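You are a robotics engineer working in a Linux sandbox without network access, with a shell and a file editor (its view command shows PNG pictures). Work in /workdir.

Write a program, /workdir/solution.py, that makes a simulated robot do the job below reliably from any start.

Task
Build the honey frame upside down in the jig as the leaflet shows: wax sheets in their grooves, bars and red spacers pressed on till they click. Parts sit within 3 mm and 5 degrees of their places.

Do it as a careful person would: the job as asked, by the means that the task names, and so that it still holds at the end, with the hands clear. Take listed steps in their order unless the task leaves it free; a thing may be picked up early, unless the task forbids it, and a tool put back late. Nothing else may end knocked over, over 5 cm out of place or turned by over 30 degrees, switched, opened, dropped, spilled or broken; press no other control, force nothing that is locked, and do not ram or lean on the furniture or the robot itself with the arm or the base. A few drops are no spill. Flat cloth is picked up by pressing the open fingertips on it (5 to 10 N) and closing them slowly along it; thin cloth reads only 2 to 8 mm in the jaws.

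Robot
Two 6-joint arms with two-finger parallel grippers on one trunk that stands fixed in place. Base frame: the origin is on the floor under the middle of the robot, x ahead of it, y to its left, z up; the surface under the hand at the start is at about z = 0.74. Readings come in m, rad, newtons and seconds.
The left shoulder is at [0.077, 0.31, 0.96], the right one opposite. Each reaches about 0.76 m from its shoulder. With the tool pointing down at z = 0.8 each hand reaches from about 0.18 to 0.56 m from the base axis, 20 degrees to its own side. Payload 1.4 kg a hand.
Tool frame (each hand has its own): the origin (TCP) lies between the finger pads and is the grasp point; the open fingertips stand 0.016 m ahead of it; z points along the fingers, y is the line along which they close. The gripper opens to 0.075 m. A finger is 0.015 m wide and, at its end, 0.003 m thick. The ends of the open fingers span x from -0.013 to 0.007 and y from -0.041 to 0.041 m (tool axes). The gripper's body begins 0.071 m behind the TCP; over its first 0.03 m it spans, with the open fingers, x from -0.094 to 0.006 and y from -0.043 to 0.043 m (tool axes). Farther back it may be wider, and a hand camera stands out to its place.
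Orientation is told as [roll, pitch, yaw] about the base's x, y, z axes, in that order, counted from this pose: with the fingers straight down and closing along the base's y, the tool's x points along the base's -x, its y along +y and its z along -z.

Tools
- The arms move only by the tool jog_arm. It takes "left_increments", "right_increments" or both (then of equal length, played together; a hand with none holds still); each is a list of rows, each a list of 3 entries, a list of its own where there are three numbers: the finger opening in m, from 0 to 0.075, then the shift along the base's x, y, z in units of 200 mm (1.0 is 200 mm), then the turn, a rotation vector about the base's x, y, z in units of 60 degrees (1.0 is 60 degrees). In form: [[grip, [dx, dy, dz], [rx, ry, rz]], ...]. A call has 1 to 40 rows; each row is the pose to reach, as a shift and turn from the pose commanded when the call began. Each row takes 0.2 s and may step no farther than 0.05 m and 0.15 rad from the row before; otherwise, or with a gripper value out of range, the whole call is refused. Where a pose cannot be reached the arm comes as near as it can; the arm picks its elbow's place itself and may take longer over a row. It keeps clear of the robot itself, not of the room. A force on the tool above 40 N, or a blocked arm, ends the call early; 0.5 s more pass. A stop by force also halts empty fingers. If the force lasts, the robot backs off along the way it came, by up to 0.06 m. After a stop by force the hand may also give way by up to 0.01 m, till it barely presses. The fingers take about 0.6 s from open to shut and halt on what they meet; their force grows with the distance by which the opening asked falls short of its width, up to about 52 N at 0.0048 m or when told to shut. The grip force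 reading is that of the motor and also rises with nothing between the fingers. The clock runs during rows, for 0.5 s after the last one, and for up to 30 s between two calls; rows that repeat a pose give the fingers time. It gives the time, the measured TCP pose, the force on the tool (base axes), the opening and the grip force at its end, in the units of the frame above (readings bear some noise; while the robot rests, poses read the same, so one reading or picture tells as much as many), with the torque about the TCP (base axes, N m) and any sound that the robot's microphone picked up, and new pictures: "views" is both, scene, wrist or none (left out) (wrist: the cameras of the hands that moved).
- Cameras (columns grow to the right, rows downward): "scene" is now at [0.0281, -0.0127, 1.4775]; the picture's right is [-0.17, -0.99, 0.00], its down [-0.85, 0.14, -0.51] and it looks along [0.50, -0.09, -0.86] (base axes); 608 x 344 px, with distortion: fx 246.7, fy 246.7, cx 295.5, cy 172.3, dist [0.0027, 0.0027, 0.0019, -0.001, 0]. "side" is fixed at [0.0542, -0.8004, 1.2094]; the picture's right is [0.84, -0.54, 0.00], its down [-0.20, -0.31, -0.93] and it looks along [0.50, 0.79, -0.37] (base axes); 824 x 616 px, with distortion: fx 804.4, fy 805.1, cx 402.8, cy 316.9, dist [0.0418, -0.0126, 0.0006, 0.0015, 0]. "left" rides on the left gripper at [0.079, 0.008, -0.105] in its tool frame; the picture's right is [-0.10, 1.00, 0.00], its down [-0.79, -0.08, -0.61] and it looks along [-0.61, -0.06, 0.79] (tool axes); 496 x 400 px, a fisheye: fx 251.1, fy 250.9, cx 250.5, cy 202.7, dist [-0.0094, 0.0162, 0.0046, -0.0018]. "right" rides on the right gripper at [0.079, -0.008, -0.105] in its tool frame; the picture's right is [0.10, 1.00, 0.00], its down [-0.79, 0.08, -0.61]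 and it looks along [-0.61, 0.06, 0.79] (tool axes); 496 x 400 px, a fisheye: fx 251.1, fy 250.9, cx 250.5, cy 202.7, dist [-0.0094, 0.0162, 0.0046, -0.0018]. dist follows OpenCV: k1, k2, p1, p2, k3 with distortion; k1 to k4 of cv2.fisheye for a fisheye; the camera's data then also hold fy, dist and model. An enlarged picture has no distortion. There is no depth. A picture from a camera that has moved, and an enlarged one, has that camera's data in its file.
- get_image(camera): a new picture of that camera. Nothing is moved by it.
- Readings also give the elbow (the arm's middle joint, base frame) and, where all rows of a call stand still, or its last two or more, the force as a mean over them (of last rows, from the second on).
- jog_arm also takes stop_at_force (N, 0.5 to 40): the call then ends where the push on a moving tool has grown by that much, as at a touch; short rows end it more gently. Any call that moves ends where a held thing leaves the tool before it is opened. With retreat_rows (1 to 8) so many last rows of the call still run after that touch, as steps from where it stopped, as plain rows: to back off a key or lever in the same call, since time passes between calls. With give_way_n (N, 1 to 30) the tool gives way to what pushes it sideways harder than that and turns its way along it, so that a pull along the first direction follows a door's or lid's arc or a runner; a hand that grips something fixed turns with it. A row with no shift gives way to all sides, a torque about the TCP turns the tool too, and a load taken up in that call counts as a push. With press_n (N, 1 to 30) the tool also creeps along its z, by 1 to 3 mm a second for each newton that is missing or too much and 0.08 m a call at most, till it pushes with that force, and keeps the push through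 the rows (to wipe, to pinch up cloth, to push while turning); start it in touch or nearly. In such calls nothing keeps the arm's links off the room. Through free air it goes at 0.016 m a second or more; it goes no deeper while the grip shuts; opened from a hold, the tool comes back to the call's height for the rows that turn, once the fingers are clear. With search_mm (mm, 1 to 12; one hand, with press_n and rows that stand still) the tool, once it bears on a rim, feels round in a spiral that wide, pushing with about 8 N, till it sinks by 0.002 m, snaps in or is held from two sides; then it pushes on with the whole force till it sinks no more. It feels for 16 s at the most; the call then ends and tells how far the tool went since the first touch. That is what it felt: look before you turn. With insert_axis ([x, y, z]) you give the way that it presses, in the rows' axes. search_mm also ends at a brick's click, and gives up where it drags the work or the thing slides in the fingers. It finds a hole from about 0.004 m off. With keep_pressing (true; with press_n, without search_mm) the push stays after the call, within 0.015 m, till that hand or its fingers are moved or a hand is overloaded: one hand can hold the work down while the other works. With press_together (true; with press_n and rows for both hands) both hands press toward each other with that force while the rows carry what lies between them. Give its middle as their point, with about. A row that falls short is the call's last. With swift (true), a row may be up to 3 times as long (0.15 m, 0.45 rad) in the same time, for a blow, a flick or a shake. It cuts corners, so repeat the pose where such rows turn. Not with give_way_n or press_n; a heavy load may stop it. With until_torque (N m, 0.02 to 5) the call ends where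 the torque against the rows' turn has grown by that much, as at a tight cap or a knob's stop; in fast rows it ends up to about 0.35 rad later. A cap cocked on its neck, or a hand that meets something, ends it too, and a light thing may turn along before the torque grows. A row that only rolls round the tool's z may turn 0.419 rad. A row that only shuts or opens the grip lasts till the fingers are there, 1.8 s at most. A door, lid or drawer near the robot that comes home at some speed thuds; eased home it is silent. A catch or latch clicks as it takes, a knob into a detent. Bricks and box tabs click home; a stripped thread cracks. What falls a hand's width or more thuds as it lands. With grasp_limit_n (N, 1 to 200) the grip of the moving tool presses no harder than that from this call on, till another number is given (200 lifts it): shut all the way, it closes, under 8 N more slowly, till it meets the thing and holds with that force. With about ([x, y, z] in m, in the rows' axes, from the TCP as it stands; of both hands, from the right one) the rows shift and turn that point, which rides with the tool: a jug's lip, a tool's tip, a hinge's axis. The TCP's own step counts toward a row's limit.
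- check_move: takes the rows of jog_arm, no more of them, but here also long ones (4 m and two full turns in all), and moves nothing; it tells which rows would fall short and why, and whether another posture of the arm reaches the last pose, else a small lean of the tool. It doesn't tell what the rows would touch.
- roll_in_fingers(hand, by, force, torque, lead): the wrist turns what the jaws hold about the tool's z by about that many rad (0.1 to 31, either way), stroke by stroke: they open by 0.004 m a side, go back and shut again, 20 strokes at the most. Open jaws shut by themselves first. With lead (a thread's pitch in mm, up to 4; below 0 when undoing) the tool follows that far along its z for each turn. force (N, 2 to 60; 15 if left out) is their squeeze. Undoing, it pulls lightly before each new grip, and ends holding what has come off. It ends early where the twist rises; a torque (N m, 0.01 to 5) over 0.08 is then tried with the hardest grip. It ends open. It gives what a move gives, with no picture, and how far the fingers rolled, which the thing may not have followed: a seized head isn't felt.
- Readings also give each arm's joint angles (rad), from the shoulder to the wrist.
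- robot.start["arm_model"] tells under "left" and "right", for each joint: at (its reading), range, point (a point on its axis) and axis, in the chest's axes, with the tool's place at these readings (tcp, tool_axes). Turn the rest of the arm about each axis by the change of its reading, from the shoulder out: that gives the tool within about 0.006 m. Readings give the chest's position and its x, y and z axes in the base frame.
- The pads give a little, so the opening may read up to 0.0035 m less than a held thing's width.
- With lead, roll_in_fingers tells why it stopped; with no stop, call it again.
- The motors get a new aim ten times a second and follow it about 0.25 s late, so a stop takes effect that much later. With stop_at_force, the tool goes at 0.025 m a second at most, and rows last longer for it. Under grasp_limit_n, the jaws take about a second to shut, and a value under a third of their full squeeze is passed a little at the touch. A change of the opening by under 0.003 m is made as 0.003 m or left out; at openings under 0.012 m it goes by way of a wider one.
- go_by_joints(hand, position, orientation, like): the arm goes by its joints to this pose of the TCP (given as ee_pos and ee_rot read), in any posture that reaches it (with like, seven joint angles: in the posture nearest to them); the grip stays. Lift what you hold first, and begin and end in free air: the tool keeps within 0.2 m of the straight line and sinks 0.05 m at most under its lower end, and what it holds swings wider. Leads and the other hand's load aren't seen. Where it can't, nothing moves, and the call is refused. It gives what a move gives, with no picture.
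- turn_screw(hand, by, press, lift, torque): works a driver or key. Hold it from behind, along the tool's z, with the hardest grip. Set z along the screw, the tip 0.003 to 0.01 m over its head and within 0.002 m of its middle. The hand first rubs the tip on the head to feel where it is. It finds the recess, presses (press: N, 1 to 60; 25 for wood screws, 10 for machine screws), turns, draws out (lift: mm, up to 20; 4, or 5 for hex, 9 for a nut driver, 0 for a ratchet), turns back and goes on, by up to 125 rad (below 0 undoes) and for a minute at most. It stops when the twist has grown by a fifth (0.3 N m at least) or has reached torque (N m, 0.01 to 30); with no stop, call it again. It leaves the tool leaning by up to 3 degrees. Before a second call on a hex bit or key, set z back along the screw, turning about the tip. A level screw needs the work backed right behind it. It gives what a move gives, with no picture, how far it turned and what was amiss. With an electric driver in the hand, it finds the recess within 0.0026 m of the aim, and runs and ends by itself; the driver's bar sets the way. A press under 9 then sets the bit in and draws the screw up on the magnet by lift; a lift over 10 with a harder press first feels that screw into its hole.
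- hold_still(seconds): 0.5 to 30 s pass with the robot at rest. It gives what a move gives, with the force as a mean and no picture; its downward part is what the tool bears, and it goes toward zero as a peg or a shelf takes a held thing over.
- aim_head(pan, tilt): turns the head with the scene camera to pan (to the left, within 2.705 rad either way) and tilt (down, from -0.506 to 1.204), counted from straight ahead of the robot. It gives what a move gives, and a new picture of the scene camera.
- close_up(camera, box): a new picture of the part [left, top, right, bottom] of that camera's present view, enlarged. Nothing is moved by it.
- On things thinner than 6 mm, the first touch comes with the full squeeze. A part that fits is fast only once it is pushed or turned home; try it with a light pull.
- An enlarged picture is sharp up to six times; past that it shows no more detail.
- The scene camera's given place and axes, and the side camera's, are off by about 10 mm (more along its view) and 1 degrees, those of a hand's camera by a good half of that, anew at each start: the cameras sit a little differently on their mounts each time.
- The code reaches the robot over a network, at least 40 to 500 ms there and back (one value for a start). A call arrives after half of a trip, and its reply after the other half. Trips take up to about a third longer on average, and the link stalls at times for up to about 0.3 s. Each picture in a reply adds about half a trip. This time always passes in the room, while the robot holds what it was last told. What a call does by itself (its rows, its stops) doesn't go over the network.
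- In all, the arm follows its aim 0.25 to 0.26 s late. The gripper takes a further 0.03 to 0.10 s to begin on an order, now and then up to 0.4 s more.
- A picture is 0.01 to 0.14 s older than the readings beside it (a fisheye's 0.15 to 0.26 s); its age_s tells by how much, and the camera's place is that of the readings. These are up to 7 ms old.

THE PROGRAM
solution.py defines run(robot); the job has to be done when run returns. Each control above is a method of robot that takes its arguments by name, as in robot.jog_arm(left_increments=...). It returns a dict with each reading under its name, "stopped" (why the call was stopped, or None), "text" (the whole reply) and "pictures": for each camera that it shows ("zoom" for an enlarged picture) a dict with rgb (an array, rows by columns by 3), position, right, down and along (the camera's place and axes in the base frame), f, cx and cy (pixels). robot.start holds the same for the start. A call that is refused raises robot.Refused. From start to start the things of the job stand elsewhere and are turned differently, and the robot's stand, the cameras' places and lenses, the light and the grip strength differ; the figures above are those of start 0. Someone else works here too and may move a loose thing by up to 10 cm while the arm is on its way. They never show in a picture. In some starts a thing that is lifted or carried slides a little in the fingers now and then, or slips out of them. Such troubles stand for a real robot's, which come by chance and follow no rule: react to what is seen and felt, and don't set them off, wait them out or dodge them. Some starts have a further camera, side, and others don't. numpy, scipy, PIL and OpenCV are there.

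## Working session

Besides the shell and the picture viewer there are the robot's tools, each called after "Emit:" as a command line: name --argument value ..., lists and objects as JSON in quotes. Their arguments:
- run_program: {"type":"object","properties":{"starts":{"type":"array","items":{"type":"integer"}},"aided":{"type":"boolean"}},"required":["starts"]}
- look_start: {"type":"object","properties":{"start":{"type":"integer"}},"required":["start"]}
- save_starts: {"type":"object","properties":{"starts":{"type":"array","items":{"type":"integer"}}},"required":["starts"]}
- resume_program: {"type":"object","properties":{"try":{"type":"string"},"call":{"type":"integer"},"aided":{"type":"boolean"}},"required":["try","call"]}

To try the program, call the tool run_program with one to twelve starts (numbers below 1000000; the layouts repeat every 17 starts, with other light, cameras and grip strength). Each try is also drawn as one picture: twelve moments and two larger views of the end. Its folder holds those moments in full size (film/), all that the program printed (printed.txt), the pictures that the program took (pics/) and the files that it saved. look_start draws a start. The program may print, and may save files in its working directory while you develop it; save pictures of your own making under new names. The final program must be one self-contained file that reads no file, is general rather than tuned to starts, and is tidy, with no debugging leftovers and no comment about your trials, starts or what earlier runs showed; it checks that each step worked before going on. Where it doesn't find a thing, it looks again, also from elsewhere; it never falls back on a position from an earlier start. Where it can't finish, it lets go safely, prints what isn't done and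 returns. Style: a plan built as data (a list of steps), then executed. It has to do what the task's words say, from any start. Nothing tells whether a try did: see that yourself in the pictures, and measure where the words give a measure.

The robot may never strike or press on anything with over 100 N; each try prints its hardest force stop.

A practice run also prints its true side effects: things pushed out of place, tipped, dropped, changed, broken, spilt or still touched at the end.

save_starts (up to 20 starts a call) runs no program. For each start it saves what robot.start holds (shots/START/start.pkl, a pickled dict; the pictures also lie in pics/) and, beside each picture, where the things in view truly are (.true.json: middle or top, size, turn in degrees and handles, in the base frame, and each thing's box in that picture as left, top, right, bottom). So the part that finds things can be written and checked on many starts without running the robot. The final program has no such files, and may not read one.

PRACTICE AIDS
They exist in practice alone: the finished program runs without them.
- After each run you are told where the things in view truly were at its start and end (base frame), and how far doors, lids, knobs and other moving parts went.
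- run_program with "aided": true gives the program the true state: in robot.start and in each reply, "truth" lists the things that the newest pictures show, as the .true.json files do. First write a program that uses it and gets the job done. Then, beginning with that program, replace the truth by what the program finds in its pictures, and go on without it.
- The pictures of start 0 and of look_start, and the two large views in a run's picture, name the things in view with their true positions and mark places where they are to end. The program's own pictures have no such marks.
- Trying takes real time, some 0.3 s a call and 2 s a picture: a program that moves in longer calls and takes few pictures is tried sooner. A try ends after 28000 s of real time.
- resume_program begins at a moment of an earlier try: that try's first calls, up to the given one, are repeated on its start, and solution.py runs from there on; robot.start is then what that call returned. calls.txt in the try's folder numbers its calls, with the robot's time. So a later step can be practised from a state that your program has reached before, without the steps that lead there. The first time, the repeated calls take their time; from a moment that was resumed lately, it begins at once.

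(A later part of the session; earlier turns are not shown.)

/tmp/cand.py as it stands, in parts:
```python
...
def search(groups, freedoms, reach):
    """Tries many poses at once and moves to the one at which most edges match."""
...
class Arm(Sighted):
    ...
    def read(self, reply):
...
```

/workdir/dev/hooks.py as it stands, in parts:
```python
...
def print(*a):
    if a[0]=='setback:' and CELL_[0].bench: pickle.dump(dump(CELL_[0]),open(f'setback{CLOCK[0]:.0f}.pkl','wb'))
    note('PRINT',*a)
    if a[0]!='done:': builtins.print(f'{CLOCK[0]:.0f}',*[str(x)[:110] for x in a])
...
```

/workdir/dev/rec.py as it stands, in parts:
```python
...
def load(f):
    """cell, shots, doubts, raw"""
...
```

```bash
cd /workdir; cat src/h_cell.py
```

```text
# ---------------------------------------------------------------- the workplace as the robot knows it

TRUNK = Body("trunk", [box((-200, 160), (-420, 420), (0, 190), "unknown"),
                       box((-50, 50), (-60, 60), (0, 900), "unknown")], pose(Z * TABLE_Z), compact=False)
WALL = [box((-400, 600), (625, 700), (0, 900), "unknown")]
UNSEEN = Body("unseen", [box((220, 900), (-700, 700), (0, 160), "unknown")], pose(Z * TABLE_Z))
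ROOMY = 0.028    # the room that a hand needs around it where it sets out or arrives by a long move


def aimed(spot, azimuths, tilts, rolls, distance):
    """Tool poses that point at spot from that distance, leaning from straight down (all angles in degrees)."""
    turns = Rotation.from_euler("ZYZ", [(a, -t, r - a) for a in azimuths for t in tilts for r in rolls], degrees=True)
    poses = np.tile(pose(spot), (len(turns), 1, 1))
    poses[:, :3, :3] = turns.as_matrix() @ DOWN
    return poses @ pose(-Z * distance)


def propped(room, part, T, half, eye):
    """Poses that look like T from the eye but lie on top of what is in the way, level or with one end down.

    half leads from the part's middle to one of its ends.
    """
    middle, poses = apply(T, part.centre), []
    ends = np.array([middle - half, middle + half])
    for shares in ((1, 1), (1, 0), (0, 1))[:1 if part.kind is RED else 3]:
        for rise in np.arange(0, 0.07, 0.002):
            a, b = ends + (eye - ends) / (eye - ends)[:, 2:] * rise * np.c_[list(shares)]
            U = screw(np.r_[(a + b) / 2 - middle, np.cross(unit(half), unit(b - a))], middle) @ T
            if room.clearance(part.balls(U), floor=-np.inf) > -1.5 * MM:
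                poses.append(U)
                break
        if poses and poses[0][2, 3] < T[2, 3] + MM:
            break
    return poses


@dataclass
class Guess:
    """One way to explain a set of pictures; the likelier counts as the greater."""
    odds: float
    strays: dict      # by how many mm cameras and parts were allowed to be off
    freedoms: dict
    ratings: dict     # how well each camera and part fits
    found: list
    poses: dict

    def __gt__(self, other):
        return self.odds > other.odds


class Cell:
    """Knows where things are, looks at them, and moves the arms between them."""

    def __init__(self, robot):
        self.robot = robot
        self.head = Head(robot)
        self.arms = [Arm(robot, "left", 1), Arm(robot, "right", -1)]
        self.bench, self.table, self.backdrop, self.parts = None, None, [UNSEEN], []

    def other(self, arm):
        return self.arms[arm is self.arms[0]]

    def bodies(self):
        hands = [body for arm in self.arms for body in (*arm.fingers.values(), arm.palm, *arm.links)]
        return [self.bench] * (self.bench is not None) + [part for part in self.parts if not part.lost] + hands

    def room(self, arm, without=(), alone=False):
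        """All that the arm has to keep clear of; if alone, an empty other arm is taken to give way."""
        other, parts = self.other(arm), [part for part in self.parts if part is not arm.held and part not in without]
        balls = None if alone and not other.held else other.bulk(other.q) + (0, 0, 0, 0.008 if other.held else 0.02)
        return Room([TRUNK] + [self.bench] * (self.bench is not None) + self.backdrop + parts, balls)

    def holder(self, part):
        return next((arm for arm in self.arms if arm.held is part), None)

    # ------------------------------------------------------------ moving

    def passable(self, arm, room, a, b, ends, margin):
        """Whether the way from posture a to b keeps clear; near the route's ends it may be as tight as they are."""
        length, done = np.abs(b - a) @ vec(0.55, 0.55, 0.45, 0.3, 0.25, 0.22) + 1e-9, 0.0
        while done < length:
            q = a + (b - a) * done / length
            p = arm.tool(q)[:3, 3]
            need = min([margin] + [least - 3 * MM + 6 * margin * np.linalg.norm(p - end) for end, least in ends])
            free = arm.clearance(room, q, laden=True, enough=0.1)
            if free < need:
                return False
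            done += max(1.3 * (free - need), 0.5 * need, 0.008)
        return True

    def route(self, arm, goal, margin):
        """Postures by way of which the arm gets to the goal clear of everything."""
        room = self.room(arm)
        nodes = [arm.q, goal]
        ends = [(arm.tool(q)[:3, 3], arm.clearance(room, q, laden=True)) for q in nodes]
        for q in nodes[:2]:
            T = arm.tool(q)
            nodes += [arm.joints(shifted(T, way * far)) for far in (0.04, 0.08, 0.14, 0.2)
                      for way in (Z, -T[:3, 2], unit(Z - X), *unit(Z + DICE.normal(size=(2, 3))))]
        for shares in DICE.dirichlet((1, 1, 0.4), 60):
            scatter = DICE.normal(size=6) * 0.25 - DICE.random() * vec(0, 0.7, 0.3, 0, 0, 0)
            nodes.append(shares @ [arm.q, goal, self.rest(arm)] + scatter)
        nodes = np.array(nodes[:2] + [q for q in nodes[2:] if min(slack(q), arm.slack(arm.tool(q))) > 0.03
                                      and arm.clearance(room, q, laden=True) > min(margin, *(e[1] for e in ends))])
        costs, proven = cdist(nodes, nodes, w=(3, 3, 2, 1, 1, 0.5)) + 0.15, set()
        for _ in range(250):
            before = dijkstra(costs, indices=1, return_predecessors=True)[1]
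            way = [0]
            while before[way[-1]] >= 0:
                way.append(before[way[-1]])
            if way[-1] != 1:
                break
            for i, j in zip(way, way[1:]):
                if (i, j) not in proven and not self.passable(arm, room, nodes[i], nodes[j], ends, margin):
                    costs[i, j] = costs[j, i] = 0
                    break
                proven.add((i, j))
            else:
                return nodes[way[1:]]
        return None

    def stand_off(self, arm, T):
        """The straight shift that takes the hand, and what it holds, from pose T to where there is most room."""
        room = self.room(arm)
        first = arm.clearance(room, arm.joints(T), laden=True, enough=ROOMY)
        ways = [Z, unit(Z - T[:3, 2]), -T[:3, 2], *unit(Z + both_ways(0.7 * X, 0.7 * Y, 3 * X, 3 * Y))]
        best = first, np.zeros(3)
        for way in ways[:1] if arm.held and room.clearance(arm.held.balls(T @ arm.grip)) < 1.5 * MM else ways:
            toll = 0.0
            for far in np.arange(0.01, 0.17, 0.01):
                if ROOMY - toll < best[0] or arm.slack(shifted(T, way * far)) < 0.02:
                    break
                free = arm.clearance(room, arm.joints(shifted(T, way * far)), laden=True, enough=ROOMY)
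                if first > 0 and free < 0.75 * first - MM:
                    break
                toll += MM + 0.1 * np.clip(0.012 - free, 0, 0.008)
                best = max(best, (free - toll, way * far), key=lambda option: option[0])
        return best[1]

    def assume(self, arm, *postures):
        """Takes the arm to the first of the postures to which there is a roomy way; tells whether it got there."""
        shift = self.stand_off(arm, arm.T)
        if shift.any():
            arm.withdraw(shift)
        for margin, goal in itertools.product((0.035, 0.025, 0.025, 0.015), postures):
            way = self.route(arm, goal, margin)
            if way is not None:
                arm.travel(way)
                return True
        return False

    def go_near(self, arm, T):
        """Takes the tool to pose T or, where that is close to things, to a straight way off from it."""
        self.make_way(arm)
        if arm.slack(T) < 0 or not self.assume(arm, arm.joints(shifted(T, self.stand_off(arm, T)))):
            raise Trouble(f"there is no clear way for the {arm.name} arm")

    @staticmethod
    def rest(arm):
        R = turn(Z * 0.32 * arm.side) @ turn(Y * -0.25) @ DOWN
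        return joints_for(arm.side, pose((0.27, 0.37 * arm.side, 1.01), R))

    def parked(self, arm):
        return np.abs(arm.q - self.rest(arm)).max() < 0.1

    def park(self, arm):
        if not arm.held and not self.parked(arm) and self.assume(arm, self.rest(arm)):
            arm.aim_here()

    def make_way(self, arm):
        self.park(self.other(arm))

    # ------------------------------------------------------------ looking

    def look(self, shots, doubts):
        """Fits the cameras and the doubted parts to the shots (camera, view); gives how well each part was found.

        Whatever fits badly may be farther off than was thought, but only if all the pictures together bear that out.
        """
        shots = [(camera, view) for camera, view in shots if view]
        for camera, view in shots:
            view.T = camera.eye()
        before = {thing: thing.T for thing in self.bodies() + [view for _, view in shots]}
        best = self.guess(shots, doubts, before, {})
        for thing, mm in itertools.product([*self.arms, *doubts], (3, 8)):
            if best.ratings.get(thing, 1) < 0.55:
                best = max(best, self.guess(shots, doubts, before, {**best.strays, thing: mm}))
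        for arm, swing in itertools.product(self.arms, (0, *both_ways(9, 18, 27, 36))):
            if best.ratings.get(arm.held, 1) < (0.25 if swing else 0.45):    # it may have swung between the pads
                grip = screw(np.r_[0, 0, 0, Y * swing * DEG], Z * PAD) @ arm.first_grip
                strays = {**({} if swing else best.strays), arm.held: 3}
                best = max(best, self.guess(shots, doubts, {**before, arm.held: arm.T @ grip}, strays))
        found = {part: best.ratings[part] for part in doubts if part in best.found}
        for thing, T in (best.poses if len(found) == len(doubts) else before).items():
            thing.T = T
        if len(found) < len(doubts):
            return self.look(shots, {part: doubts[part] for part in found}) if found else {}
        for camera in (self.head, *self.arms):
            if camera in best.freedoms:
                camera.learn(best.freedoms[camera])
        return found

    def guess(self, shots, doubts, before, strays):
        """One fit of all the cameras and doubted parts, in which some of them may have strayed by some mm."""
        for thing, T in before.items():
            thing.T = T
        views, bodies, freedoms, ratings, adrift = [view for _, view in shots], self.bodies(), {}, {}, []
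        known = [self.bench] + [part for part in self.parts if not (part in doubts or part.lost or self.holder(part))]
        for camera in dict.fromkeys([camera for camera, _ in shots] + [arm for arm in self.arms if arm.held]):
            own = [view for taker, view in shots if taker is camera]
            freedoms[camera] = freedom = camera.freedom(own, strays.get(camera, 0.3))
            if sum(len(group.uv) for group in edge_groups(own, known, bodies, 7.0)) > 25:
                ratings[camera] = matched(fit(own, known, bodies, [freedom]))
            if own and ratings.get(camera, 0) < 0.35:
                freedom.undo()
                adrift.append(freedom)
        for part, basis in doubts.items():
            pivot = apply(self.holder(part).T, Z * PAD) if self.holder(part) else part.middle()
            astray = self.doubt_about(part, strays.get(part, 0)) * (part in strays)
            freedoms[part] = Freedom([part], pivot, basis, astray)
            fit(views, [part], bodies, [freedoms[part]] + adrift)
        marks = [body for body in known if body is self.bench or body.seated]
        groups = fit(views, marks + list(doubts), bodies, list(freedoms.values()), wide=False)
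        ratings.update({part: agreement(groups, part) for part in doubts})
        surprise = sum(f.used @ f.used for f in freedoms.values()) / 2 + sum(2 + mm / 2 for mm in strays.values())
        found = [part for part in doubts if ratings[part] > 0.1
                 and matched([g for g in groups if g.body is part]) > (0.2 if self.holder(part) else 0.3)]
        poses = {thing: thing.T for thing in before}
        return Guess(evidence(groups) - surprise, strays, freedoms, ratings, found, poses)

    def doubt_about(self, part, mm):
        """How a part may be off, give or take some mm: it stays flat against the pads, the table or its rack."""
        if self.holder(part):
            return turned(self.holder(part).T, doubt((mm, 0.1 * mm, mm), (0.15 * mm, mm, 0.15 * mm)))
        if part.seated:
            return doubt(0.4 * mm, 0.4 * mm)
        flat = part.level() and part.height() < 0.015
        girths = np.linalg.norm(part.size * (1 - np.eye(3)), axis=1)
        return part.loose(mm) if flat else turned(part.T, doubt(mm, np.minimum(0.16 / girths, 2) * mm))

    def watch(self, part, cameras, basis):
        """Looks at a part, at a long one also at each end, and fits its pose; rates the fit, 0 if it is not there."""
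        shots = []
        for camera, spot in itertools.product(cameras, apply(part.T, part.spots)):
            if not any(taker is camera and view and view.shows(spot) for taker, view in shots):
                shots.append((camera, camera.close_up(spot, 0.1 if part.long else max(0.085, 1.3 * part.radius))))
        return self.look(shots, {part: basis}).get(part, 0)

    def sees(self, eye, points, ignoring=()):
        """The share of the points that nothing hides from eye."""
        offsets = np.atleast_2d(points) - eye
        far = cast(eye, unit(offsets), [body for body in self.bodies() if body not in ignoring])[0]
        return np.mean(far > np.linalg.norm(offsets, axis=1) - 6 * MM)

    def vantages(self, arm, points, distance, facing, afresh, stroke):
        """A few postures in which the arm's camera sees the points well; it looks along facing if it can.

        They leave room for the other arm's stroke, a list of its postures.
        """
        poses = np.vstack([aimed(np.mean(points, 0), range(-120, 121, 20), (25, 45, 60, 75), range(-120, 121, 30), far)
                           for far in (distance, distance + 0.06)])
        qs = arm.joints(poses)
        sights, moves = unit(np.mean(points, 0) - (poses @ arm.lens)[:, :3, 3]), np.linalg.norm(qs - arm.q, axis=1)
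        costs = 0.05 * moves + np.arange(len(qs)) // (len(qs) // 2) * 0.15 + 0.5 * afresh * (moves < 0.5)
        costs += DICE.random(len(qs)) * 0.1 + (0 if facing is None else 1 - np.abs(sights @ facing))
        room, own, options = self.room(arm), [*arm.carried(), *arm.links], []
        room.balls = np.vstack([room.balls] + [self.other(arm).bulk(q) + (0, 0, 0, 0.008) for q in stroke])
        for k in sorted(np.flatnonzero(arm.slack(poses) > 0.08), key=lambda k: costs[k])[:500]:
            if sum(cost < costs[k] for cost, _ in options) >= 4:
                break
            if arm.clearance(room, qs[k]) > 0.03:
                options.append((costs[k] + 1.5 * (1 - self.sees((poses[k] @ arm.lens)[:3, 3], points, own)), k))
        return [qs[k] for _, k in sorted(options)[:4]]

    def bring_eye(self, arm, points, distance, facing=None, afresh=False, stroke=()):
        """Takes a hand to where its camera sees the points well (afresh: to a new place); tells if it got there."""
        return self.assume(arm, *self.vantages(arm, points, distance, facing, afresh, stroke))

    # ------------------------------------------------------------ getting to know the place

    def find_lens(self, arm):
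        """Works out how the hand's camera sits from how it sees the fingers."""
        shots = []
        for opening in (WIDE_OPEN, 0.02):
            arm.set_opening(opening)
            hand = [Body(body.name, body.pieces, body.T) for body in arm.carried()]
            shots.append((arm.enlarged((110, 120, 390, 400)), hand))
        freedom = Freedom([view for view, _ in shots], arm.eye()[:3, 3], turned(arm.T, doubt((6, 4, 7), 0.5)))
        for reach, widths in ((70, (4, 3)), (10, (2.5, 1.5)), (7, (1.2, 0.9, 0.8))):
            groups = [group for view, hand in shots for group in edge_groups([view], hand[:2], hand)]
            for group in groups:
                group.measure(reach)
            if reach > 10:
                search(groups, [freedom], reach)
            settle(groups, [freedom], widths)
        arm.lens = inverse(arm.T) @ freedom.motion @ arm.eye()

    def table_view(self):
        """The head's picture of the whole work area."""
        self.head.whole.T = self.head.eye()
        uv = self.head.whole.project([(x, y, TABLE_Z) for x in (0.26, 0.85) for y in both_ways(0.5)])[0]
        return self.head.enlarged(np.clip(np.r_[uv.min(0) - 8, uv.max(0) + 8], 0, np.tile(self.head.whole.size, 2)))

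    def find_bench(self, view):
        """Finds the jig, if the view shows it; the racks stand beside it with their parts."""
        overhead = Overhead(view, TABLE_Z + 0.015, self.bodies())
        for x, y, yaw in overhead.patches("jig", 0.07, 0.464, np.arange(-45, 45, 3) * DEG, 3):
            bench = Body("bench", BENCH, pose((x, y, TABLE_Z), turn(Z * yaw)), compact=False)
            parts = [Part(kind, bench.T @ T) for kind, T in RACKED]
            view.T = self.head.eye()
            stand = Freedom([bench, *parts], bench.T[:3, 3], doubt((8, 8, 0), (0, 0, 2)))
            camera = self.head.freedom([view])
            groups = fit([view], [bench, *parts], [bench, *parts] + self.bodies(), [stand, camera])
            if agreement(groups, bench) > 0.25:
                self.head.learn(camera)
                self.bench, self.parts = bench, parts
                return True
        return False

    def sightings(self, part, view):
        """Lists of poses in which the part would explain a patch of its colour; a fallen bar may lean on something."""
        rolls = (0, -30, 30) if part.long and part.tried else (0,)
        attitudes = [(roll, turn(Y * roll * DEG) @ R) for roll in rolls for R in part.kind.attitudes()]
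        (width, length, height), eye = np.abs(attitudes[0][1]) @ part.size, view.T[:3, 3]
        overhead = Overhead(view, TABLE_Z + height / 2, [body for body in self.bodies() if body is not self.bench])
        room = Room([self.bench] + [other for other in self.parts if not other.lost])
        yaws = np.arange(-90, 90, 2 if part.long else 6) * DEG
        for x, y, yaw in overhead.patches(part.pieces[0].material, width + 0.2 * height, length, yaws, 4):
            spot, poses = vec(x, y, TABLE_Z + height / 2), []
            for roll, R in attitudes:
                size, R = np.abs(R) @ part.size, turn(Z * yaw) @ R
                middle = spot + (eye - spot) * (size[2] - height) / 2 / (eye - spot)[2]
                resting = propped(room, part, pose(middle - R @ part.centre, R), turn(Z * yaw) @ Y * size[1] / 2, eye)
                poses += [T for T in resting if not roll or room.clearance(part.balls(T), floor=-np.inf) < 0.01]
            if x < 0.8 and poses:
                yield poses

    def find(self, part, camera, view, likely=(), least=0.5):
        """Looks for a part at the likely poses and at whatever is new in the view; tells whether it is found."""
        lost, part.lost, options = part.lost, True, []
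        bodies = self.bodies()
        barred = part.mirages + [other.T for other in self.parts if other.kind is part.kind and not other.lost]
        for poses in itertools.chain([[T] for T in likely], self.sightings(part, view)):
            near = camera.close_up(apply(poses[0], part.centre), 0.6 * part.radius + 0.03)
            for trial in [Part(part.kind, T) for T in poses if near]:
                freedom = Freedom([trial], trial.middle(), self.doubt_about(trial, 5))
                groups = fit([near], [trial], bodies + [trial], [freedom])
                if agreement(groups, trial) > least and not any(trial.near(T, 12) for T in barred):
                    odds = evidence(groups) + 4 * (trial.T[2, 2] > 0.9) + 2 * trial.level()
                    options.append((odds, agreement(groups, trial), trial.T))
            if any(rating > 0.65 for _, rating, _ in options):
                break
        if options:
            part.T = part.nearest_twin(max(options, key=lambda option: option[0])[2])
        part.lost = lost and not options
        return bool(options)

    def outlooks(self, spot):
        """Views of the table with their cameras: the head's, then the hands' from all round, from near the spot on."""
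        yield self.head, self.table_view()
        targets = [apply(self.bench.T, (x, y, 0)) for x in (-0.1, 0.14) for y in both_ways(0.12, 0.35)]
        for target in sorted(targets, key=lambda target: np.linalg.norm(target - spot)):
            arm = self.arms[int(target[1] < 0)]
            self.make_way(arm)
            if self.bring_eye(arm, [target], 0.2):
                view = arm.enlarged((40, 10, 460, 350))
                self.look([(arm, view)], {})
                yield arm, view

    def survey(self):
        """Finds the jig and the parts, and learns how the cameras and the arms are off."""
        for arm in self.arms:
            arm.aim_here()
        for arm in self.arms:
            self.go_near(arm, pose((0.29, 0.39 * arm.side, 0.98), turn(Z * 0.3 * arm.side) @ turn(Y * 0.15) @ DOWN))
            self.find_lens(arm)
            self.park(arm)
        for pan, tilt in ((0, 0.92), (0.2, 0.8), (-0.2, 1.0)):
            self.head.aim(pan, tilt)
            view = self.table_view()
            if self.find_bench(view):
                break
        else:
            raise Trouble("the jig is not to be seen")
        for kind in (TOP, BOTTOM, RED, RED):
            part = Part(kind, shifted(self.bench.T, -Z))
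            part.lost = True
            self.parts.append(part)
            self.find(part, self.head, view)
        self.table = Overhead(view, TABLE_Z, self.bodies())
        self.backdrop = self.table.backdrop() + [Body("wall", WALL, self.bench.T)]
        bars = [part for part in self.parts if part.long and not part.lost]
        for arm in self.arms:
            for y, facing in ((0.05, None), (0.2, unit(vec(1, arm.side, -1)))):
                spot = apply(self.bench.T, (0.04, y * arm.side, 0.02))
                if self.bring_eye(arm, [spot], 0.2, facing):
                    self.look([(arm, arm.close_up(spot, 0.2))], {bar: bar.loose(2) for bar in bars})
            self.park(arm)
```

```bash
cd /workdir; cat src/a_head.py src/d_kin.py src/e_room.py src/g_find.py; cat dev/cont.py dev/rec.py; cat /tmp/dev_driver.py
```

```text
"""Builds a divided honey frame upside down in its jig."""
import contextlib
import itertools
from dataclasses import dataclass

import cv2
import numpy as np
from scipy.sparse.csgraph import dijkstra
from scipy.spatial import ConvexHull
from scipy.spatial.distance import cdist
from scipy.spatial.transform import Rotation

MM = 1e-3
DEG = np.pi / 180
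X, Y, Z = np.eye(3)
TABLE_Z = 0.74
DICE = np.random.default_rng(0)


# ---------------------------------------------------------------- poses

def vec(*values):
    return np.array(values, float)


def unit(v):
    return v / np.maximum(np.linalg.norm(v, axis=-1, keepdims=True), 1e-12)


def turn(rotvec):
    return cv2.Rodrigues(np.asarray(rotvec, float))[0]


def turn_of(R):
    return Rotation.from_matrix(R).as_rotvec()


def pose(p=(0, 0, 0), R=None):
    T = np.eye(4)
    T[:3, 3] = p
    if R is not None:
        T[:3, :3] = R
    return T


def inverse(T):
    return pose(-T[:3, :3].T @ T[:3, 3], T[:3, :3].T)


def apply(T, points):
    return np.asarray(points, float) @ T[:3, :3].T + T[:3, 3]


def shifted(T, shift):
    return pose(shift) @ T


def screw(twist, pivot):
    """The motion that turns by twist[3:] about pivot and shifts by twist[:3]."""
    R = turn(twist[3:])
    return pose(pivot - R @ pivot + twist[:3], R)


def gap(A, B):
    """The shift and turn that lead from pose A to pose B."""
    return np.r_[B[:3, 3] - A[:3, 3], turn_of(B[:3, :3] @ A[:3, :3].T)]


def between(A, B, part):
    return screw(gap(A, B) * part, A[:3, 3]) @ A


# ---------------------------------------------------------------- the arms' geometry

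DOWN = np.diag([-1.0, 1.0, -1.0])
UPPER_ARM, FOREARM, WRIST_LINK, WRIST_TO_TCP = 0.264, vec(0.245, 0, 0.06), 0.074, vec(0.044, 0, 0.166)
LIMITS = np.array([(-2.5, 2.5), (-1.53, 2.05), (-1.53, 1.48), (-3.1, -0.04), (-1.53, 1.53), (-2.05, 2.05)])
STIFFNESS = vec(80, 80, 80, 11, 11, 11)    # N m / rad
LEAD = 0.115                               # the farthest that the tool may aim ahead of where it is
STRAIGHT = -np.arctan2(FOREARM[0], FOREARM[2])


def chain(side, q):
    """The tool's pose at joint angles q, with a point on each joint's axis and that axis."""
    hub = vec(0.06, 0.3 * side, 0.96)
    R1 = turn(Z * q[0])
    R2, R3, R4 = (R1 @ turn(Y * angle) for angle in np.cumsum(q[1:4]))
    R5 = R4 @ turn(X * q[4])
    R = R5 @ turn(Z * q[5]) @ DOWN
    shoulder = hub + R1[:, 0] * 0.02
    elbow = shoulder + R2[:, 2] * UPPER_ARM
    knuckle = elbow + R3 @ FOREARM
    wrist = knuckle - R4[:, 2] * WRIST_LINK
    return (pose(wrist + R @ WRIST_TO_TCP, R), np.array([hub, shoulder, elbow, knuckle, wrist, wrist]),
            np.array([Z, R1[:, 1], R1[:, 1], R1[:, 1], R4[:, 0], R5[:, 2]]))


def link_poses(side, q):
    """The poses of the upper arm, the forearm and the wrist."""
    _, shoulder, elbow, _, wrist, _ = chain(side, q)[1]
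    return [pose(p, turn(Z * q[0]) @ turn(Y * angle)) for p, angle in zip((shoulder, elbow, wrist), np.cumsum(q[1:4]))]


def jacobian(side, q, point=None):
    T, points, axes = chain(side, q)
    return np.c_[np.cross(axes, (T[:3, 3] if point is None else point) - points), axes].T


def softness(side, q, point, force):
    """How far (m) the tool has to aim ahead of where it is in order to push with a force at a point."""
    torques = jacobian(side, q, point)[:3].T @ force
    return np.linalg.norm(jacobian(side, q)[:3] @ (torques / STIFFNESS))


def joints_for(side, T):
    """Joint angles for tool poses; out of reach the arm is straight."""
    R = T[..., :3, :3]
    x, y, z = np.moveaxis(T[..., :3, 3] - R @ WRIST_TO_TCP - vec(0.06, 0.3 * side, 0.96), -1, 0)
    swing = np.arctan2(y, x)
    R, c, s = R @ DOWN, np.cos(swing)[..., None], np.sin(swing)[..., None]
    radial, lateral = c * R[..., 0, :] + s * R[..., 1, :], c * R[..., 1, :] - s * R[..., 0, :]
    pitch = np.arctan2(radial[..., 2], R[..., 2, 2])
    out = np.hypot(x, y) - 0.02 + WRIST_LINK * np.sin(pitch)
    up = z + WRIST_LINK * np.cos(pitch)
    fore = np.linalg.norm(FOREARM)
    cosine = (out ** 2 + up ** 2 - UPPER_ARM ** 2 - fore ** 2) / (2 * UPPER_ARM * fore)
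    bend = np.arccos(np.clip(cosine, -1, 1))
    lift = np.arctan2(out, up) - np.arctan2(fore * np.sin(bend), UPPER_ARM + fore * np.cos(bend))
    elbow = STRAIGHT + bend
    return np.stack([swing, lift, elbow, pitch - lift - elbow, np.arcsin(np.clip(-lateral[..., 2], -1, 1)),
                     np.arctan2(lateral[..., 0], lateral[..., 1])], -1)


def slack(q):
    """How far (rad) the tightest joint stays from its end; 0.05 m of reach to spare counts like 0.2 rad."""
    bend = q[..., 2] - STRAIGHT
    return np.min([np.minimum(q - LIMITS[:, 0], LIMITS[:, 1] - q).min(-1), 2.012 - 2 * np.cos(bend / 2), bend - 0.1], 0)


# ---------------------------------------------------------------- keeping clear

def finger_points():
    """Points on the faces of the finger on the tool's +y side."""
    points = []
    for z in (16, 11, 5, -2, -11, -20, -29, -38, -47, -55, -62):
        back, front, inner, outer = (np.interp(-z, -FINGER_SECTIONS[:, 0], column) for column in FINGER_SECTIONS.T[1:])
        points += [(x, y, z) for x in np.linspace(back, front, int((front - back) / 10) + 2) for y in (inner, outer)]
    heel = [(-94, y, z) for y in (4, 25) for z in (-55, -68)]
    return np.array(points + heel) * MM


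FINGER_POINTS = finger_points()
CAMERA_BALLS = np.array([(x, y, z, 11) for x, z in ((89.4, -107.2), (97.8, -118.4), (86.6, -126.8), (78.2, -115.6))
                         for y in (-16, 0, 16)]) * MM
HAND_BALLS = np.vstack([CAMERA_BALLS, MM * np.array(
    [(x, y, -80, 17) for x in (-80, -62, -44, -26, -8) for y in (-32, -11, 11, 32)]
    + [(-44, 0, z, 39) for z in (-115, -140, -165)] + [(x, 0, -120, 10) for x in (0, 12, 24, 36, 48, 60)])])


def placed(T, balls):
    """Balls are rows of x, y, z and radius."""
    return np.c_[apply(T, balls[:, :3]), balls[:, 3]]


def camera_height(T):
    """How high the housing of the hand's camera is above the table."""
    balls = placed(T, CAMERA_BALLS)
    return (balls[:, 2] - balls[:, 3]).min() - TABLE_Z


def hand_balls(T, opening, grace=0.0):
    """The hand as balls; grace lifts the fingers, which may be close to what is under them."""
    finger = FINGER_POINTS + Y * opening / 2
    fingers = apply(T, np.vstack([finger, finger * (1, -1, 1)])) + Z * grace
    return np.vstack([np.c_[fingers, np.zeros(len(fingers))], placed(T, HAND_BALLS)])


LINK_BALLS = [np.array(balls) * MM for balls in (
    [(0, 0, z, r) for z, r in ((0, 60), (66, 55), (132, 55), (198, 55), (264, 65))],
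    [(25, 0, 50, 60), (70, 0, 60, 50), (115, 0, 60, 46), (160, 0, 60, 45), (205, 0, 60, 44), (245, 0, 60, 42)],
    [(0, 0, 0, 42), (0, 0, 37, 40), (60, 0, 0, 38), (79, 0, 0, 38), (55, 0, 22, 36), (79, 0, 20, 36)])]


def link_balls(poses):
    """The links as balls; the first five are the upper arm."""
    return np.vstack([placed(T, balls) for T, balls in zip(poses, LINK_BALLS)])


def apart(a, b):
    return (cdist(a[:, :3], b[:, :3]) - a[:, 3:] - b[:, 3]).min()


class Room:
    """Boxes and balls to keep clear of, above the table."""

    def __init__(self, bodies, balls=None):
        boxes = [(body.T, low, high) for body in bodies for low, high in body.boxes]
        self.axes = np.array([T[:3, :3] for T, _, _ in boxes])
        self.middles = np.array([apply(T, (low + high) / 2) for T, low, high in boxes])
        self.halves = np.array([(high - low) / 2 for _, low, high in boxes])
        self.balls = balls

    def distances(self, points, which=slice(None)):
        out = np.abs((points[None] - self.middles[which, None]) @ self.axes[which]) - self.halves[which, None]
        return np.sqrt((np.maximum(out, 0) ** 2).sum(2)) + np.minimum(out.max(2), 0)

    def clearance(self, balls, enough=0.04, floor=TABLE_Z):
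        """The least distance of the balls from anything, up to enough."""
        points, radii = balls[:, :3], balls[:, 3]
        least = min(enough, (points[:, 2] - radii).min() - floor)
        middle = (points.min(0) + points.max(0)) / 2
        reach = (np.linalg.norm(points - middle, axis=1) + radii).max() + enough
        near = np.flatnonzero(self.distances(middle[None])[:, 0] < reach)
        if len(near):
            least = min(least, (self.distances(points, near) - radii).min())
        if self.balls is not None:
            near = self.balls[np.linalg.norm(self.balls[:, :3] - middle, axis=1) - self.balls[:, 3] < reach]
            if len(near):
                least = min(least, apart(balls, near))
        return least


# ---------------------------------------------------------------- finding things on the table

CELL = 3 * MM
GRID = np.stack(np.meshgrid(np.arange(0.2, 0.9, CELL), np.arange(-0.66, 0.66, CELL), indexing="ij"), -1)


class Overhead:
    """What a view shows of the level plane at height z, leaving out what known bodies hide."""

    def __init__(self, view, z, bodies):
        points = np.dstack([GRID, np.full(GRID.shape[:2], z)]).reshape(-1, 3)
        uv, inside = view.project(points)
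        rays = unit(points - view.T[:3, 3])
        bare = np.isin(cast(view.T[:3, 3], rays, bodies)[1], (MATERIALS.index("table"), UNKNOWN))
        self.seen = (inside & bare).reshape(GRID.shape[:2])
        self.tints = tint(view.colours(uv.reshape(GRID.shape)))
        usual = self.seen & (GRID[..., 0] < 0.7) & (np.abs(GRID[..., 1]) < 0.5)
        if usual.any():
            self.tints -= np.median(self.tints[usual], axis=0)

    def likeness(self, material):
        off = (self.tints - LOOKS[material]) / (0.35, 0.12 + 0.2 * LOOKS[material][1], 0.13)
        return (np.exp(-0.5 * (off ** 2).sum(2)) * self.seen).astype(np.float32)

    def bare(self, points):
        """Whether nothing but table is seen under the points."""
        cells = np.rint((points[:, :2] - GRID[0, 0]) / CELL).astype(int)
        cells = tuple(np.clip(cells, 0, np.array(GRID.shape[:2]) - 1).T)
        return np.mean(self.seen[cells] & (self.likeness("table")[cells] < 0.1)) < 0.2

    def patches(self, material, width, length, yaws, count):
        """The likeliest places (x, y, yaw) of an oblong of that material, its length along y at yaw 0."""
        likeness = self.likeness(material)
        half = int((np.hypot(width, length) / 2 + 0.02) / CELL)
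        a, b = np.mgrid[-half:half + 1, -half:half + 1] * CELL
        scores = []
        for yaw in yaws:
            out = np.maximum(np.abs(a * np.cos(yaw) + b * np.sin(yaw)) - width / 2,
                             np.abs(b * np.cos(yaw) - a * np.sin(yaw)) - length / 2)
            inner, rim = out < 0, (out > CELL) & (out < 4 * CELL)
            scores.append(cv2.filter2D(likeness, -1, (inner / inner.sum() - rim / rim.sum()).astype(np.float32),
                                       borderType=cv2.BORDER_CONSTANT))
        best, yaw_at = np.max(scores, 0), np.asarray(yaws)[np.argmax(scores, 0)]
        found = []
        while len(found) < count and best.max() > 0.08:
            k = np.unravel_index(best.argmax(), best.shape)
            found.append((*GRID[k], yaw_at[k]))
            a, b = np.moveaxis(GRID - GRID[k], -1, 0)
            c, s = np.cos(yaw_at[k]), np.sin(yaw_at[k])
            best[(np.abs(a * c + b * s) < width) & (np.abs(b * c - a * s) < 0.6 * length + 0.01)] = 0
        return found

    def backdrop(self):
        """Slabs that lean back from the feet of whatever stands at the far side, such as the leaflet."""
        other = (self.seen & (self.likeness("table") < 0.25) & (GRID[..., 0] > 0.62)).astype(np.uint8)
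        solid = cv2.morphologyEx(other, cv2.MORPH_OPEN, np.ones((17, 17), np.uint8))
        slabs = []
        for k in range(0, solid.shape[1] - 10, 10):
            rows = np.flatnonzero(solid[:, k:k + 10].any(1))
            if len(rows):
                slabs.append(Body("backdrop", [box((0, 100), (0, 30), (-50, 290), "unknown")],
                                  pose((*GRID[rows[0], k], TABLE_Z), turn(Y * 15 * DEG))))
        return slabs
exec(open('/workdir/dev/rec.py').read()); exec(open('/workdir/dev/hooks.py').read())
def cont(robot,f,n,upto=9):
    c,sh,db,raw=load(f); c.robot=robot; CELL_[0]=c
    for x in [c.head]+c.arms: x.robot=robot
    for a in c.arms: k=a.clicks; a.read(robot.start); a.clicks=k
    for st in PLAN[:n]:
        p=min((p for p in c.parts if p.kind is st.kind),key=lambda p:p.off(c.seat(st).T)[0]); c.done[st]=p; p.snapped=p.fast=bool(st.kind.presses)
    builtins.print('clicks',c.clicks(),c.clicks_due())
    c.execute(PLAN[:upto])
exec(open('/workdir/dev/lib.py').read())
KN={k.name:k for k in (TOP,SIDE,WAX,BOTTOM,RED)}
class _Fake: start=pickle.load(open('/workdir/shots/0/start.pkl','rb'))
class _Bare:
    def bare(s,p): return True
def vload(vd):
    v=View.__new__(View); v.__dict__.update(vd)
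    if 'rgb' in vd: v.rgb=cv2.imdecode(v.rgb,1); v.smooth=cv2.GaussianBlur(v.rgb.astype(np.float32),(0,0),0.8)
    return v
def load(f):
    """cell, shots, doubts, raw"""
    d=pickle.load(open(f,'rb')); c=Builder(_Fake); c.bench=Body('bench',BENCH,d['bench'],False); c.table=_Bare()
    c.backdrop=[Body("backdrop",[box((0,100),(0,30),(-50,290),"unknown")],T) for T in d['backdrop']]+[Body('wall',WALL,c.bench.T)]
    for n,T,seated in d['parts']: p=Part(KN[n],T); p.seated=seated; c.parts.append(p)
    cams={x.name:x for x in [c.head]+c.arms}
    for n,cd in d['cams'].items():
        cams[n].__dict__.update(cd); cams[n].whole=vload(cd['whole']); cams[n].held=None if cd['held'] is None else c.parts[cd['held']]
    for a in c.arms: a.arrange()
    for a in c.arms: a.first_grip=a.grip if a.first_grip is None else a.first_grip
    return c,[(cams[n],vload(vd)) for n,vd in d.get('shots',())],{c.parts[i]:b for i,b in d.get('doubts',())},d
exec(open('/workdir/dev/lib.py').read()); exec(open('/workdir/dev/hooks.py').read())
SETBACKS=14
```

View /workdir/runs/059_start236/film.png

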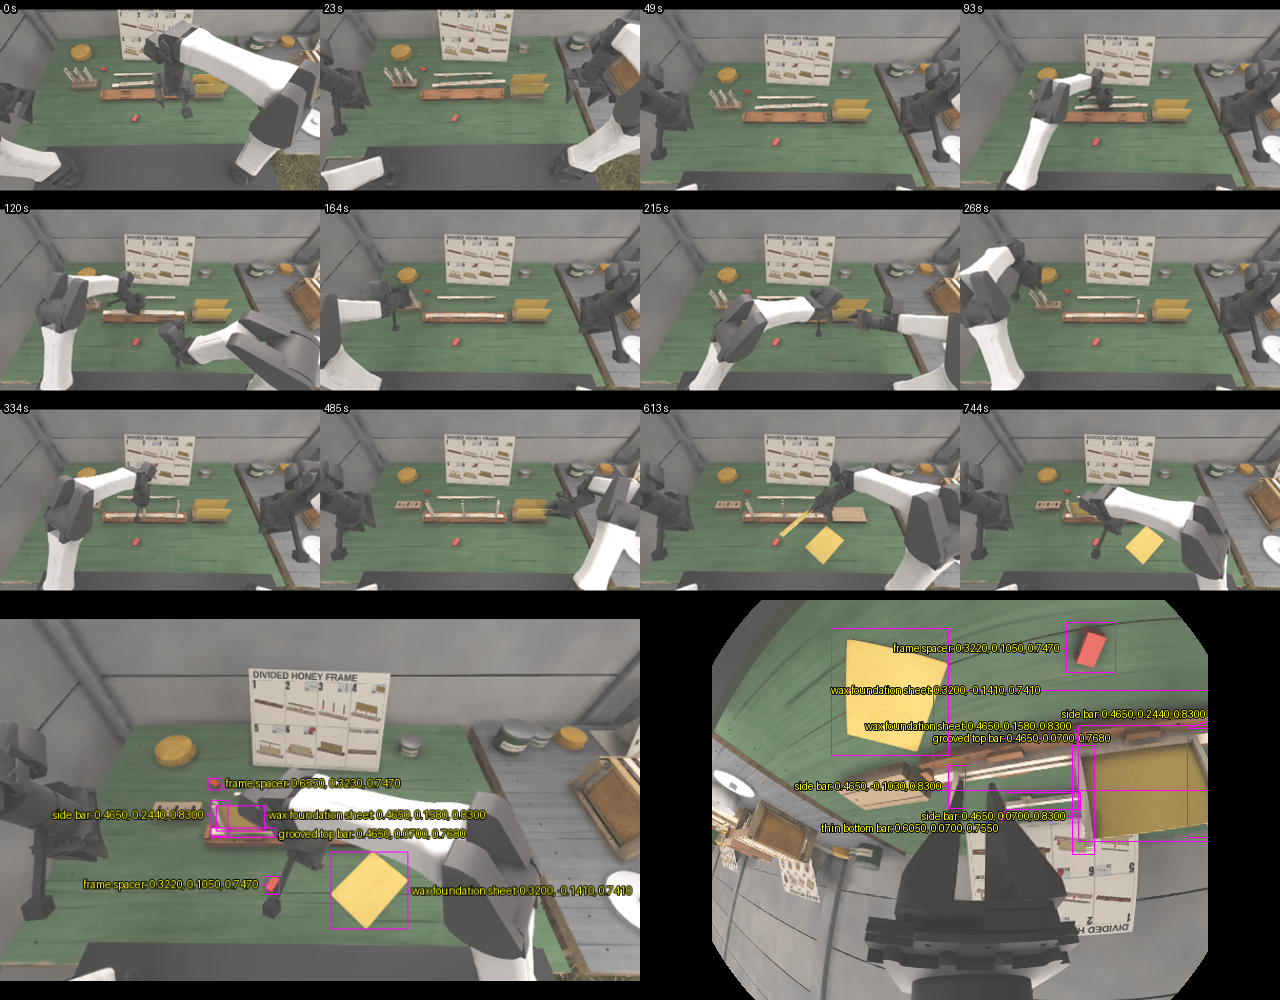

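```bash
cd /workdir; cat > /tmp/pur.py <<'E'
import glob,re,collections,numpy as np
P=collections.defaultdict(list); D=collections.defaultdict(list); T=[]
for f in sorted(glob.glob('runs/04[0-9]_start*/log.txt')+glob.glob('runs/05[0-9]_start*/log.txt')):
    kind=None; L=open(f).read().split('\n'); first=False
    for i,l in enumerate(L):
        m=re.search(r'##### (.*?) (SEAT|via)',l)
        if m: kind=m.group(1); seat=m.group(2)=='SEAT'
        if 'lift done' in l: first=True
        m=re.search(r'put done purchase ([-\d.]+)',l)
        if m and seat: P[kind].append((float(m.group(1)),f[5:-8]))
        m=re.search(r'slide [lr] \[([^\]]*)\].* push (\d+)',l)
        if m: D[kind].append((np.linalg.norm(np.array(m.group(1).split(),float)[:3]),int(m.group(2)),f[5:-8],l.split()[0]))
        m=re.search(r'v\d+ .*\| bottom bar (NOT )?([\d.]+) \S+ \[([^\]]*)\] mv([\d.]+)',l)
        if m and first and 'lift done' not in L[i+1]:
            v=np.array(m.group(3).split(),float)
            if v[2]>120: T.append((abs(v[3]),v[2],float(m.group(4)),f[5:-8])); first=False
for k,v in P.items():
    v.sort(); print(k,len(v),v[:8],'median',np.median([x[0] for x in v]))
for k,v in D.items():
    v.sort(reverse=True); print(k,len(v),[(round(a,1),b,c,d) for a,b,c,d in v[:6]],np.percentile([x[0] for x in v],[50,95,99]).round(1))
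T.sort(reverse=True); print(len(T),T[:12],np.percentile([x[0] for x in T],[50,80,90]))
E
python3 /tmp/pur.py | sed 's/np.float64//g'
```

```text
top bar 48 [(5.3, '059_start228'), (5.8, '042_start184'), (6.3, '040_start146'), (6.7, '042_start188'), (6.7, '042_start199'), (6.7, '059_start226'), (6.8, '048_start211'), (7.0, '048_start214')] median 7.6
side bar 143 [(3.1, '042_start202'), (3.2, '059_start253'), (3.6, '048_start209'), (3.7, '042_start199'), (3.7, '059_start236'), (3.9, '040_start141'), (3.9, '040_start141'), (3.9, '048_start209')] median 10.6
wax sheet 88 [(19.3, '042_start201'), (19.3, '048_start212'), (22.4, '040_start145'), (22.4, '059_start256'), (22.5, '048_start215'), (22.6, '040_start140'), (22.7, '042_start200'), (23.0, '042_start182')] median 34.35
bottom bar 46 [(0.3, '059_start226'), (2.9, '048_start219'), (3.2, '042_start199'), (3.3, '040_start148'), (3.5, '042_start186'), (3.5, '042_start188'), (3.6, '048_start204'), (3.6, '059_start243')] median 4.45
spacer 94 [(4.7, '042_start200'), (4.8, '048_start239'), (4.9, '040_start146'), (5.0, '040_start156'), (5.0, '048_start211'), (5.0, '048_start239'), (5.0, '059_start256'), (5.1, '040_start148')] median 5.95
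side bar 471 [((12.0), 15, '048_start205', '529.9'), ((12.0), 14, '048_start222', '484.6'), ((11.7), 18, '040_start154', '548.2'), ((11.5), 18, '040_start154', '551.4'), ((11.5), 14, '042_start188', '468.5'), ((11.4), 22, '042_start188', '569.9')] [ 3.8  8.6 11.4]
bottom bar 237 [((11.8), 31, '040_start151', '1139.1'), ((11.5), 28, '048_start218', '926.0'), ((10.4), 29, '040_start147', '836.5'), ((10.2), 31, '040_start151', '1197.9'), ((10.0), 31, '059_start243', '954.8'), ((9.8), 26, '040_start151', '1242.8')] [ 3.6  8.9 10.3]
spacer 467 [((28.8), 26, '042_start188', '1066.4'), ((23.7), 26, '042_start188', '1777.2'), ((21.6), 26, '042_start188', '1062.1'), ((18.4), 27, '042_start188', '1297.4'), ((16.6), 27, '042_start188', '1293.5'), ((15.7), 21, '042_start188', '1058.6')] [ 5.  11.3 16. ]
wax sheet 4 [((6.0), 21, '042_start185', '740.2'), ((4.3), 17, '042_start185', '738.2'), ((3.5), 13, '042_start185', '736.2'), ((2.1), 7, '042_start185', '734.2')] [3.9 5.8 6. ]
None 5 [((8.5), 26, '054_start209', '916.2'), ((6.2), 21, '054_start209', '913.6'), ((4.9), 17, '054_start209', '911.0'), ((3.7), 13, '054_start209', '908.7'), ((2.3), 7, '054_start209', '906.6')] [4.9 8.  8.4]
46 [((9.7), (170.7), 27.2, '059_start226'), ((1.8), (198.9), 1.8, '042_start182'), ((0.8), (192.6), 1.5, '040_start154'), ((0.7), (199.9), 1.8, '042_start199'), ((0.6), (197.1), 1.9, '042_start184'), ((0.6), (192.5), 2.0, '059_start273'), ((0.6), (190.9), 2.0, '059_start237'), ((0.6), (188.3), 2.3, '042_start186'), ((0.5), (193.7), 2.2, '042_start185'), ((0.5), (191.7), 2.2, '042_start183'), ((0.5), (191.1), 0.8, '059_start228'), ((0.5), (190.7), 1.5, '042_start200')] [0.3 0.5 0.6]
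```

```bash
cd /workdir; python3 - <<'E'
from PIL import Image
import glob
ims=[Image.open('start0/pics/000_side.png'),Image.open('start0/pics/000_scene.png').resize((1216,688))]
W=Image.new('RGB',(824+1216,688)); W.paste(ims[0],(0,0)); W.paste(ims[1],(824,0)); W.save('/tmp/ov.png')
E
ls shots | tr '\n' ' '; python3 -c "
import json; d=json.load(open('/workdir/shots/0/pics/000_scene.true.json')) if 0 else None
import glob; print(glob.glob('/workdir/shots/0/**/*',recursive=True))"
```

```text
0 1 10 11 12 13 14 15 16 2 3 4 5 6 7 8 9 ['/workdir/shots/0/start.pkl', '/workdir/shots/0/pics', '/workdir/shots/0/pics/000_scene.png', '/workdir/shots/0/pics/000_left.json', '/workdir/shots/0/pics/000_left.png', '/workdir/shots/0/pics/000_side.true.json', '/workdir/shots/0/pics/000_scene.json', '/workdir/shots/0/pics/000_scene.true.json', '/workdir/shots/0/pics/000_right.true.json', '/workdir/shots/0/pics/000_right.png', '/workdir/shots/0/pics/000_left.true.json', '/workdir/shots/0/pics/000_side.json', '/workdir/shots/0/pics/000_right.json', '/workdir/shots/0/pics/000_side.png']
```

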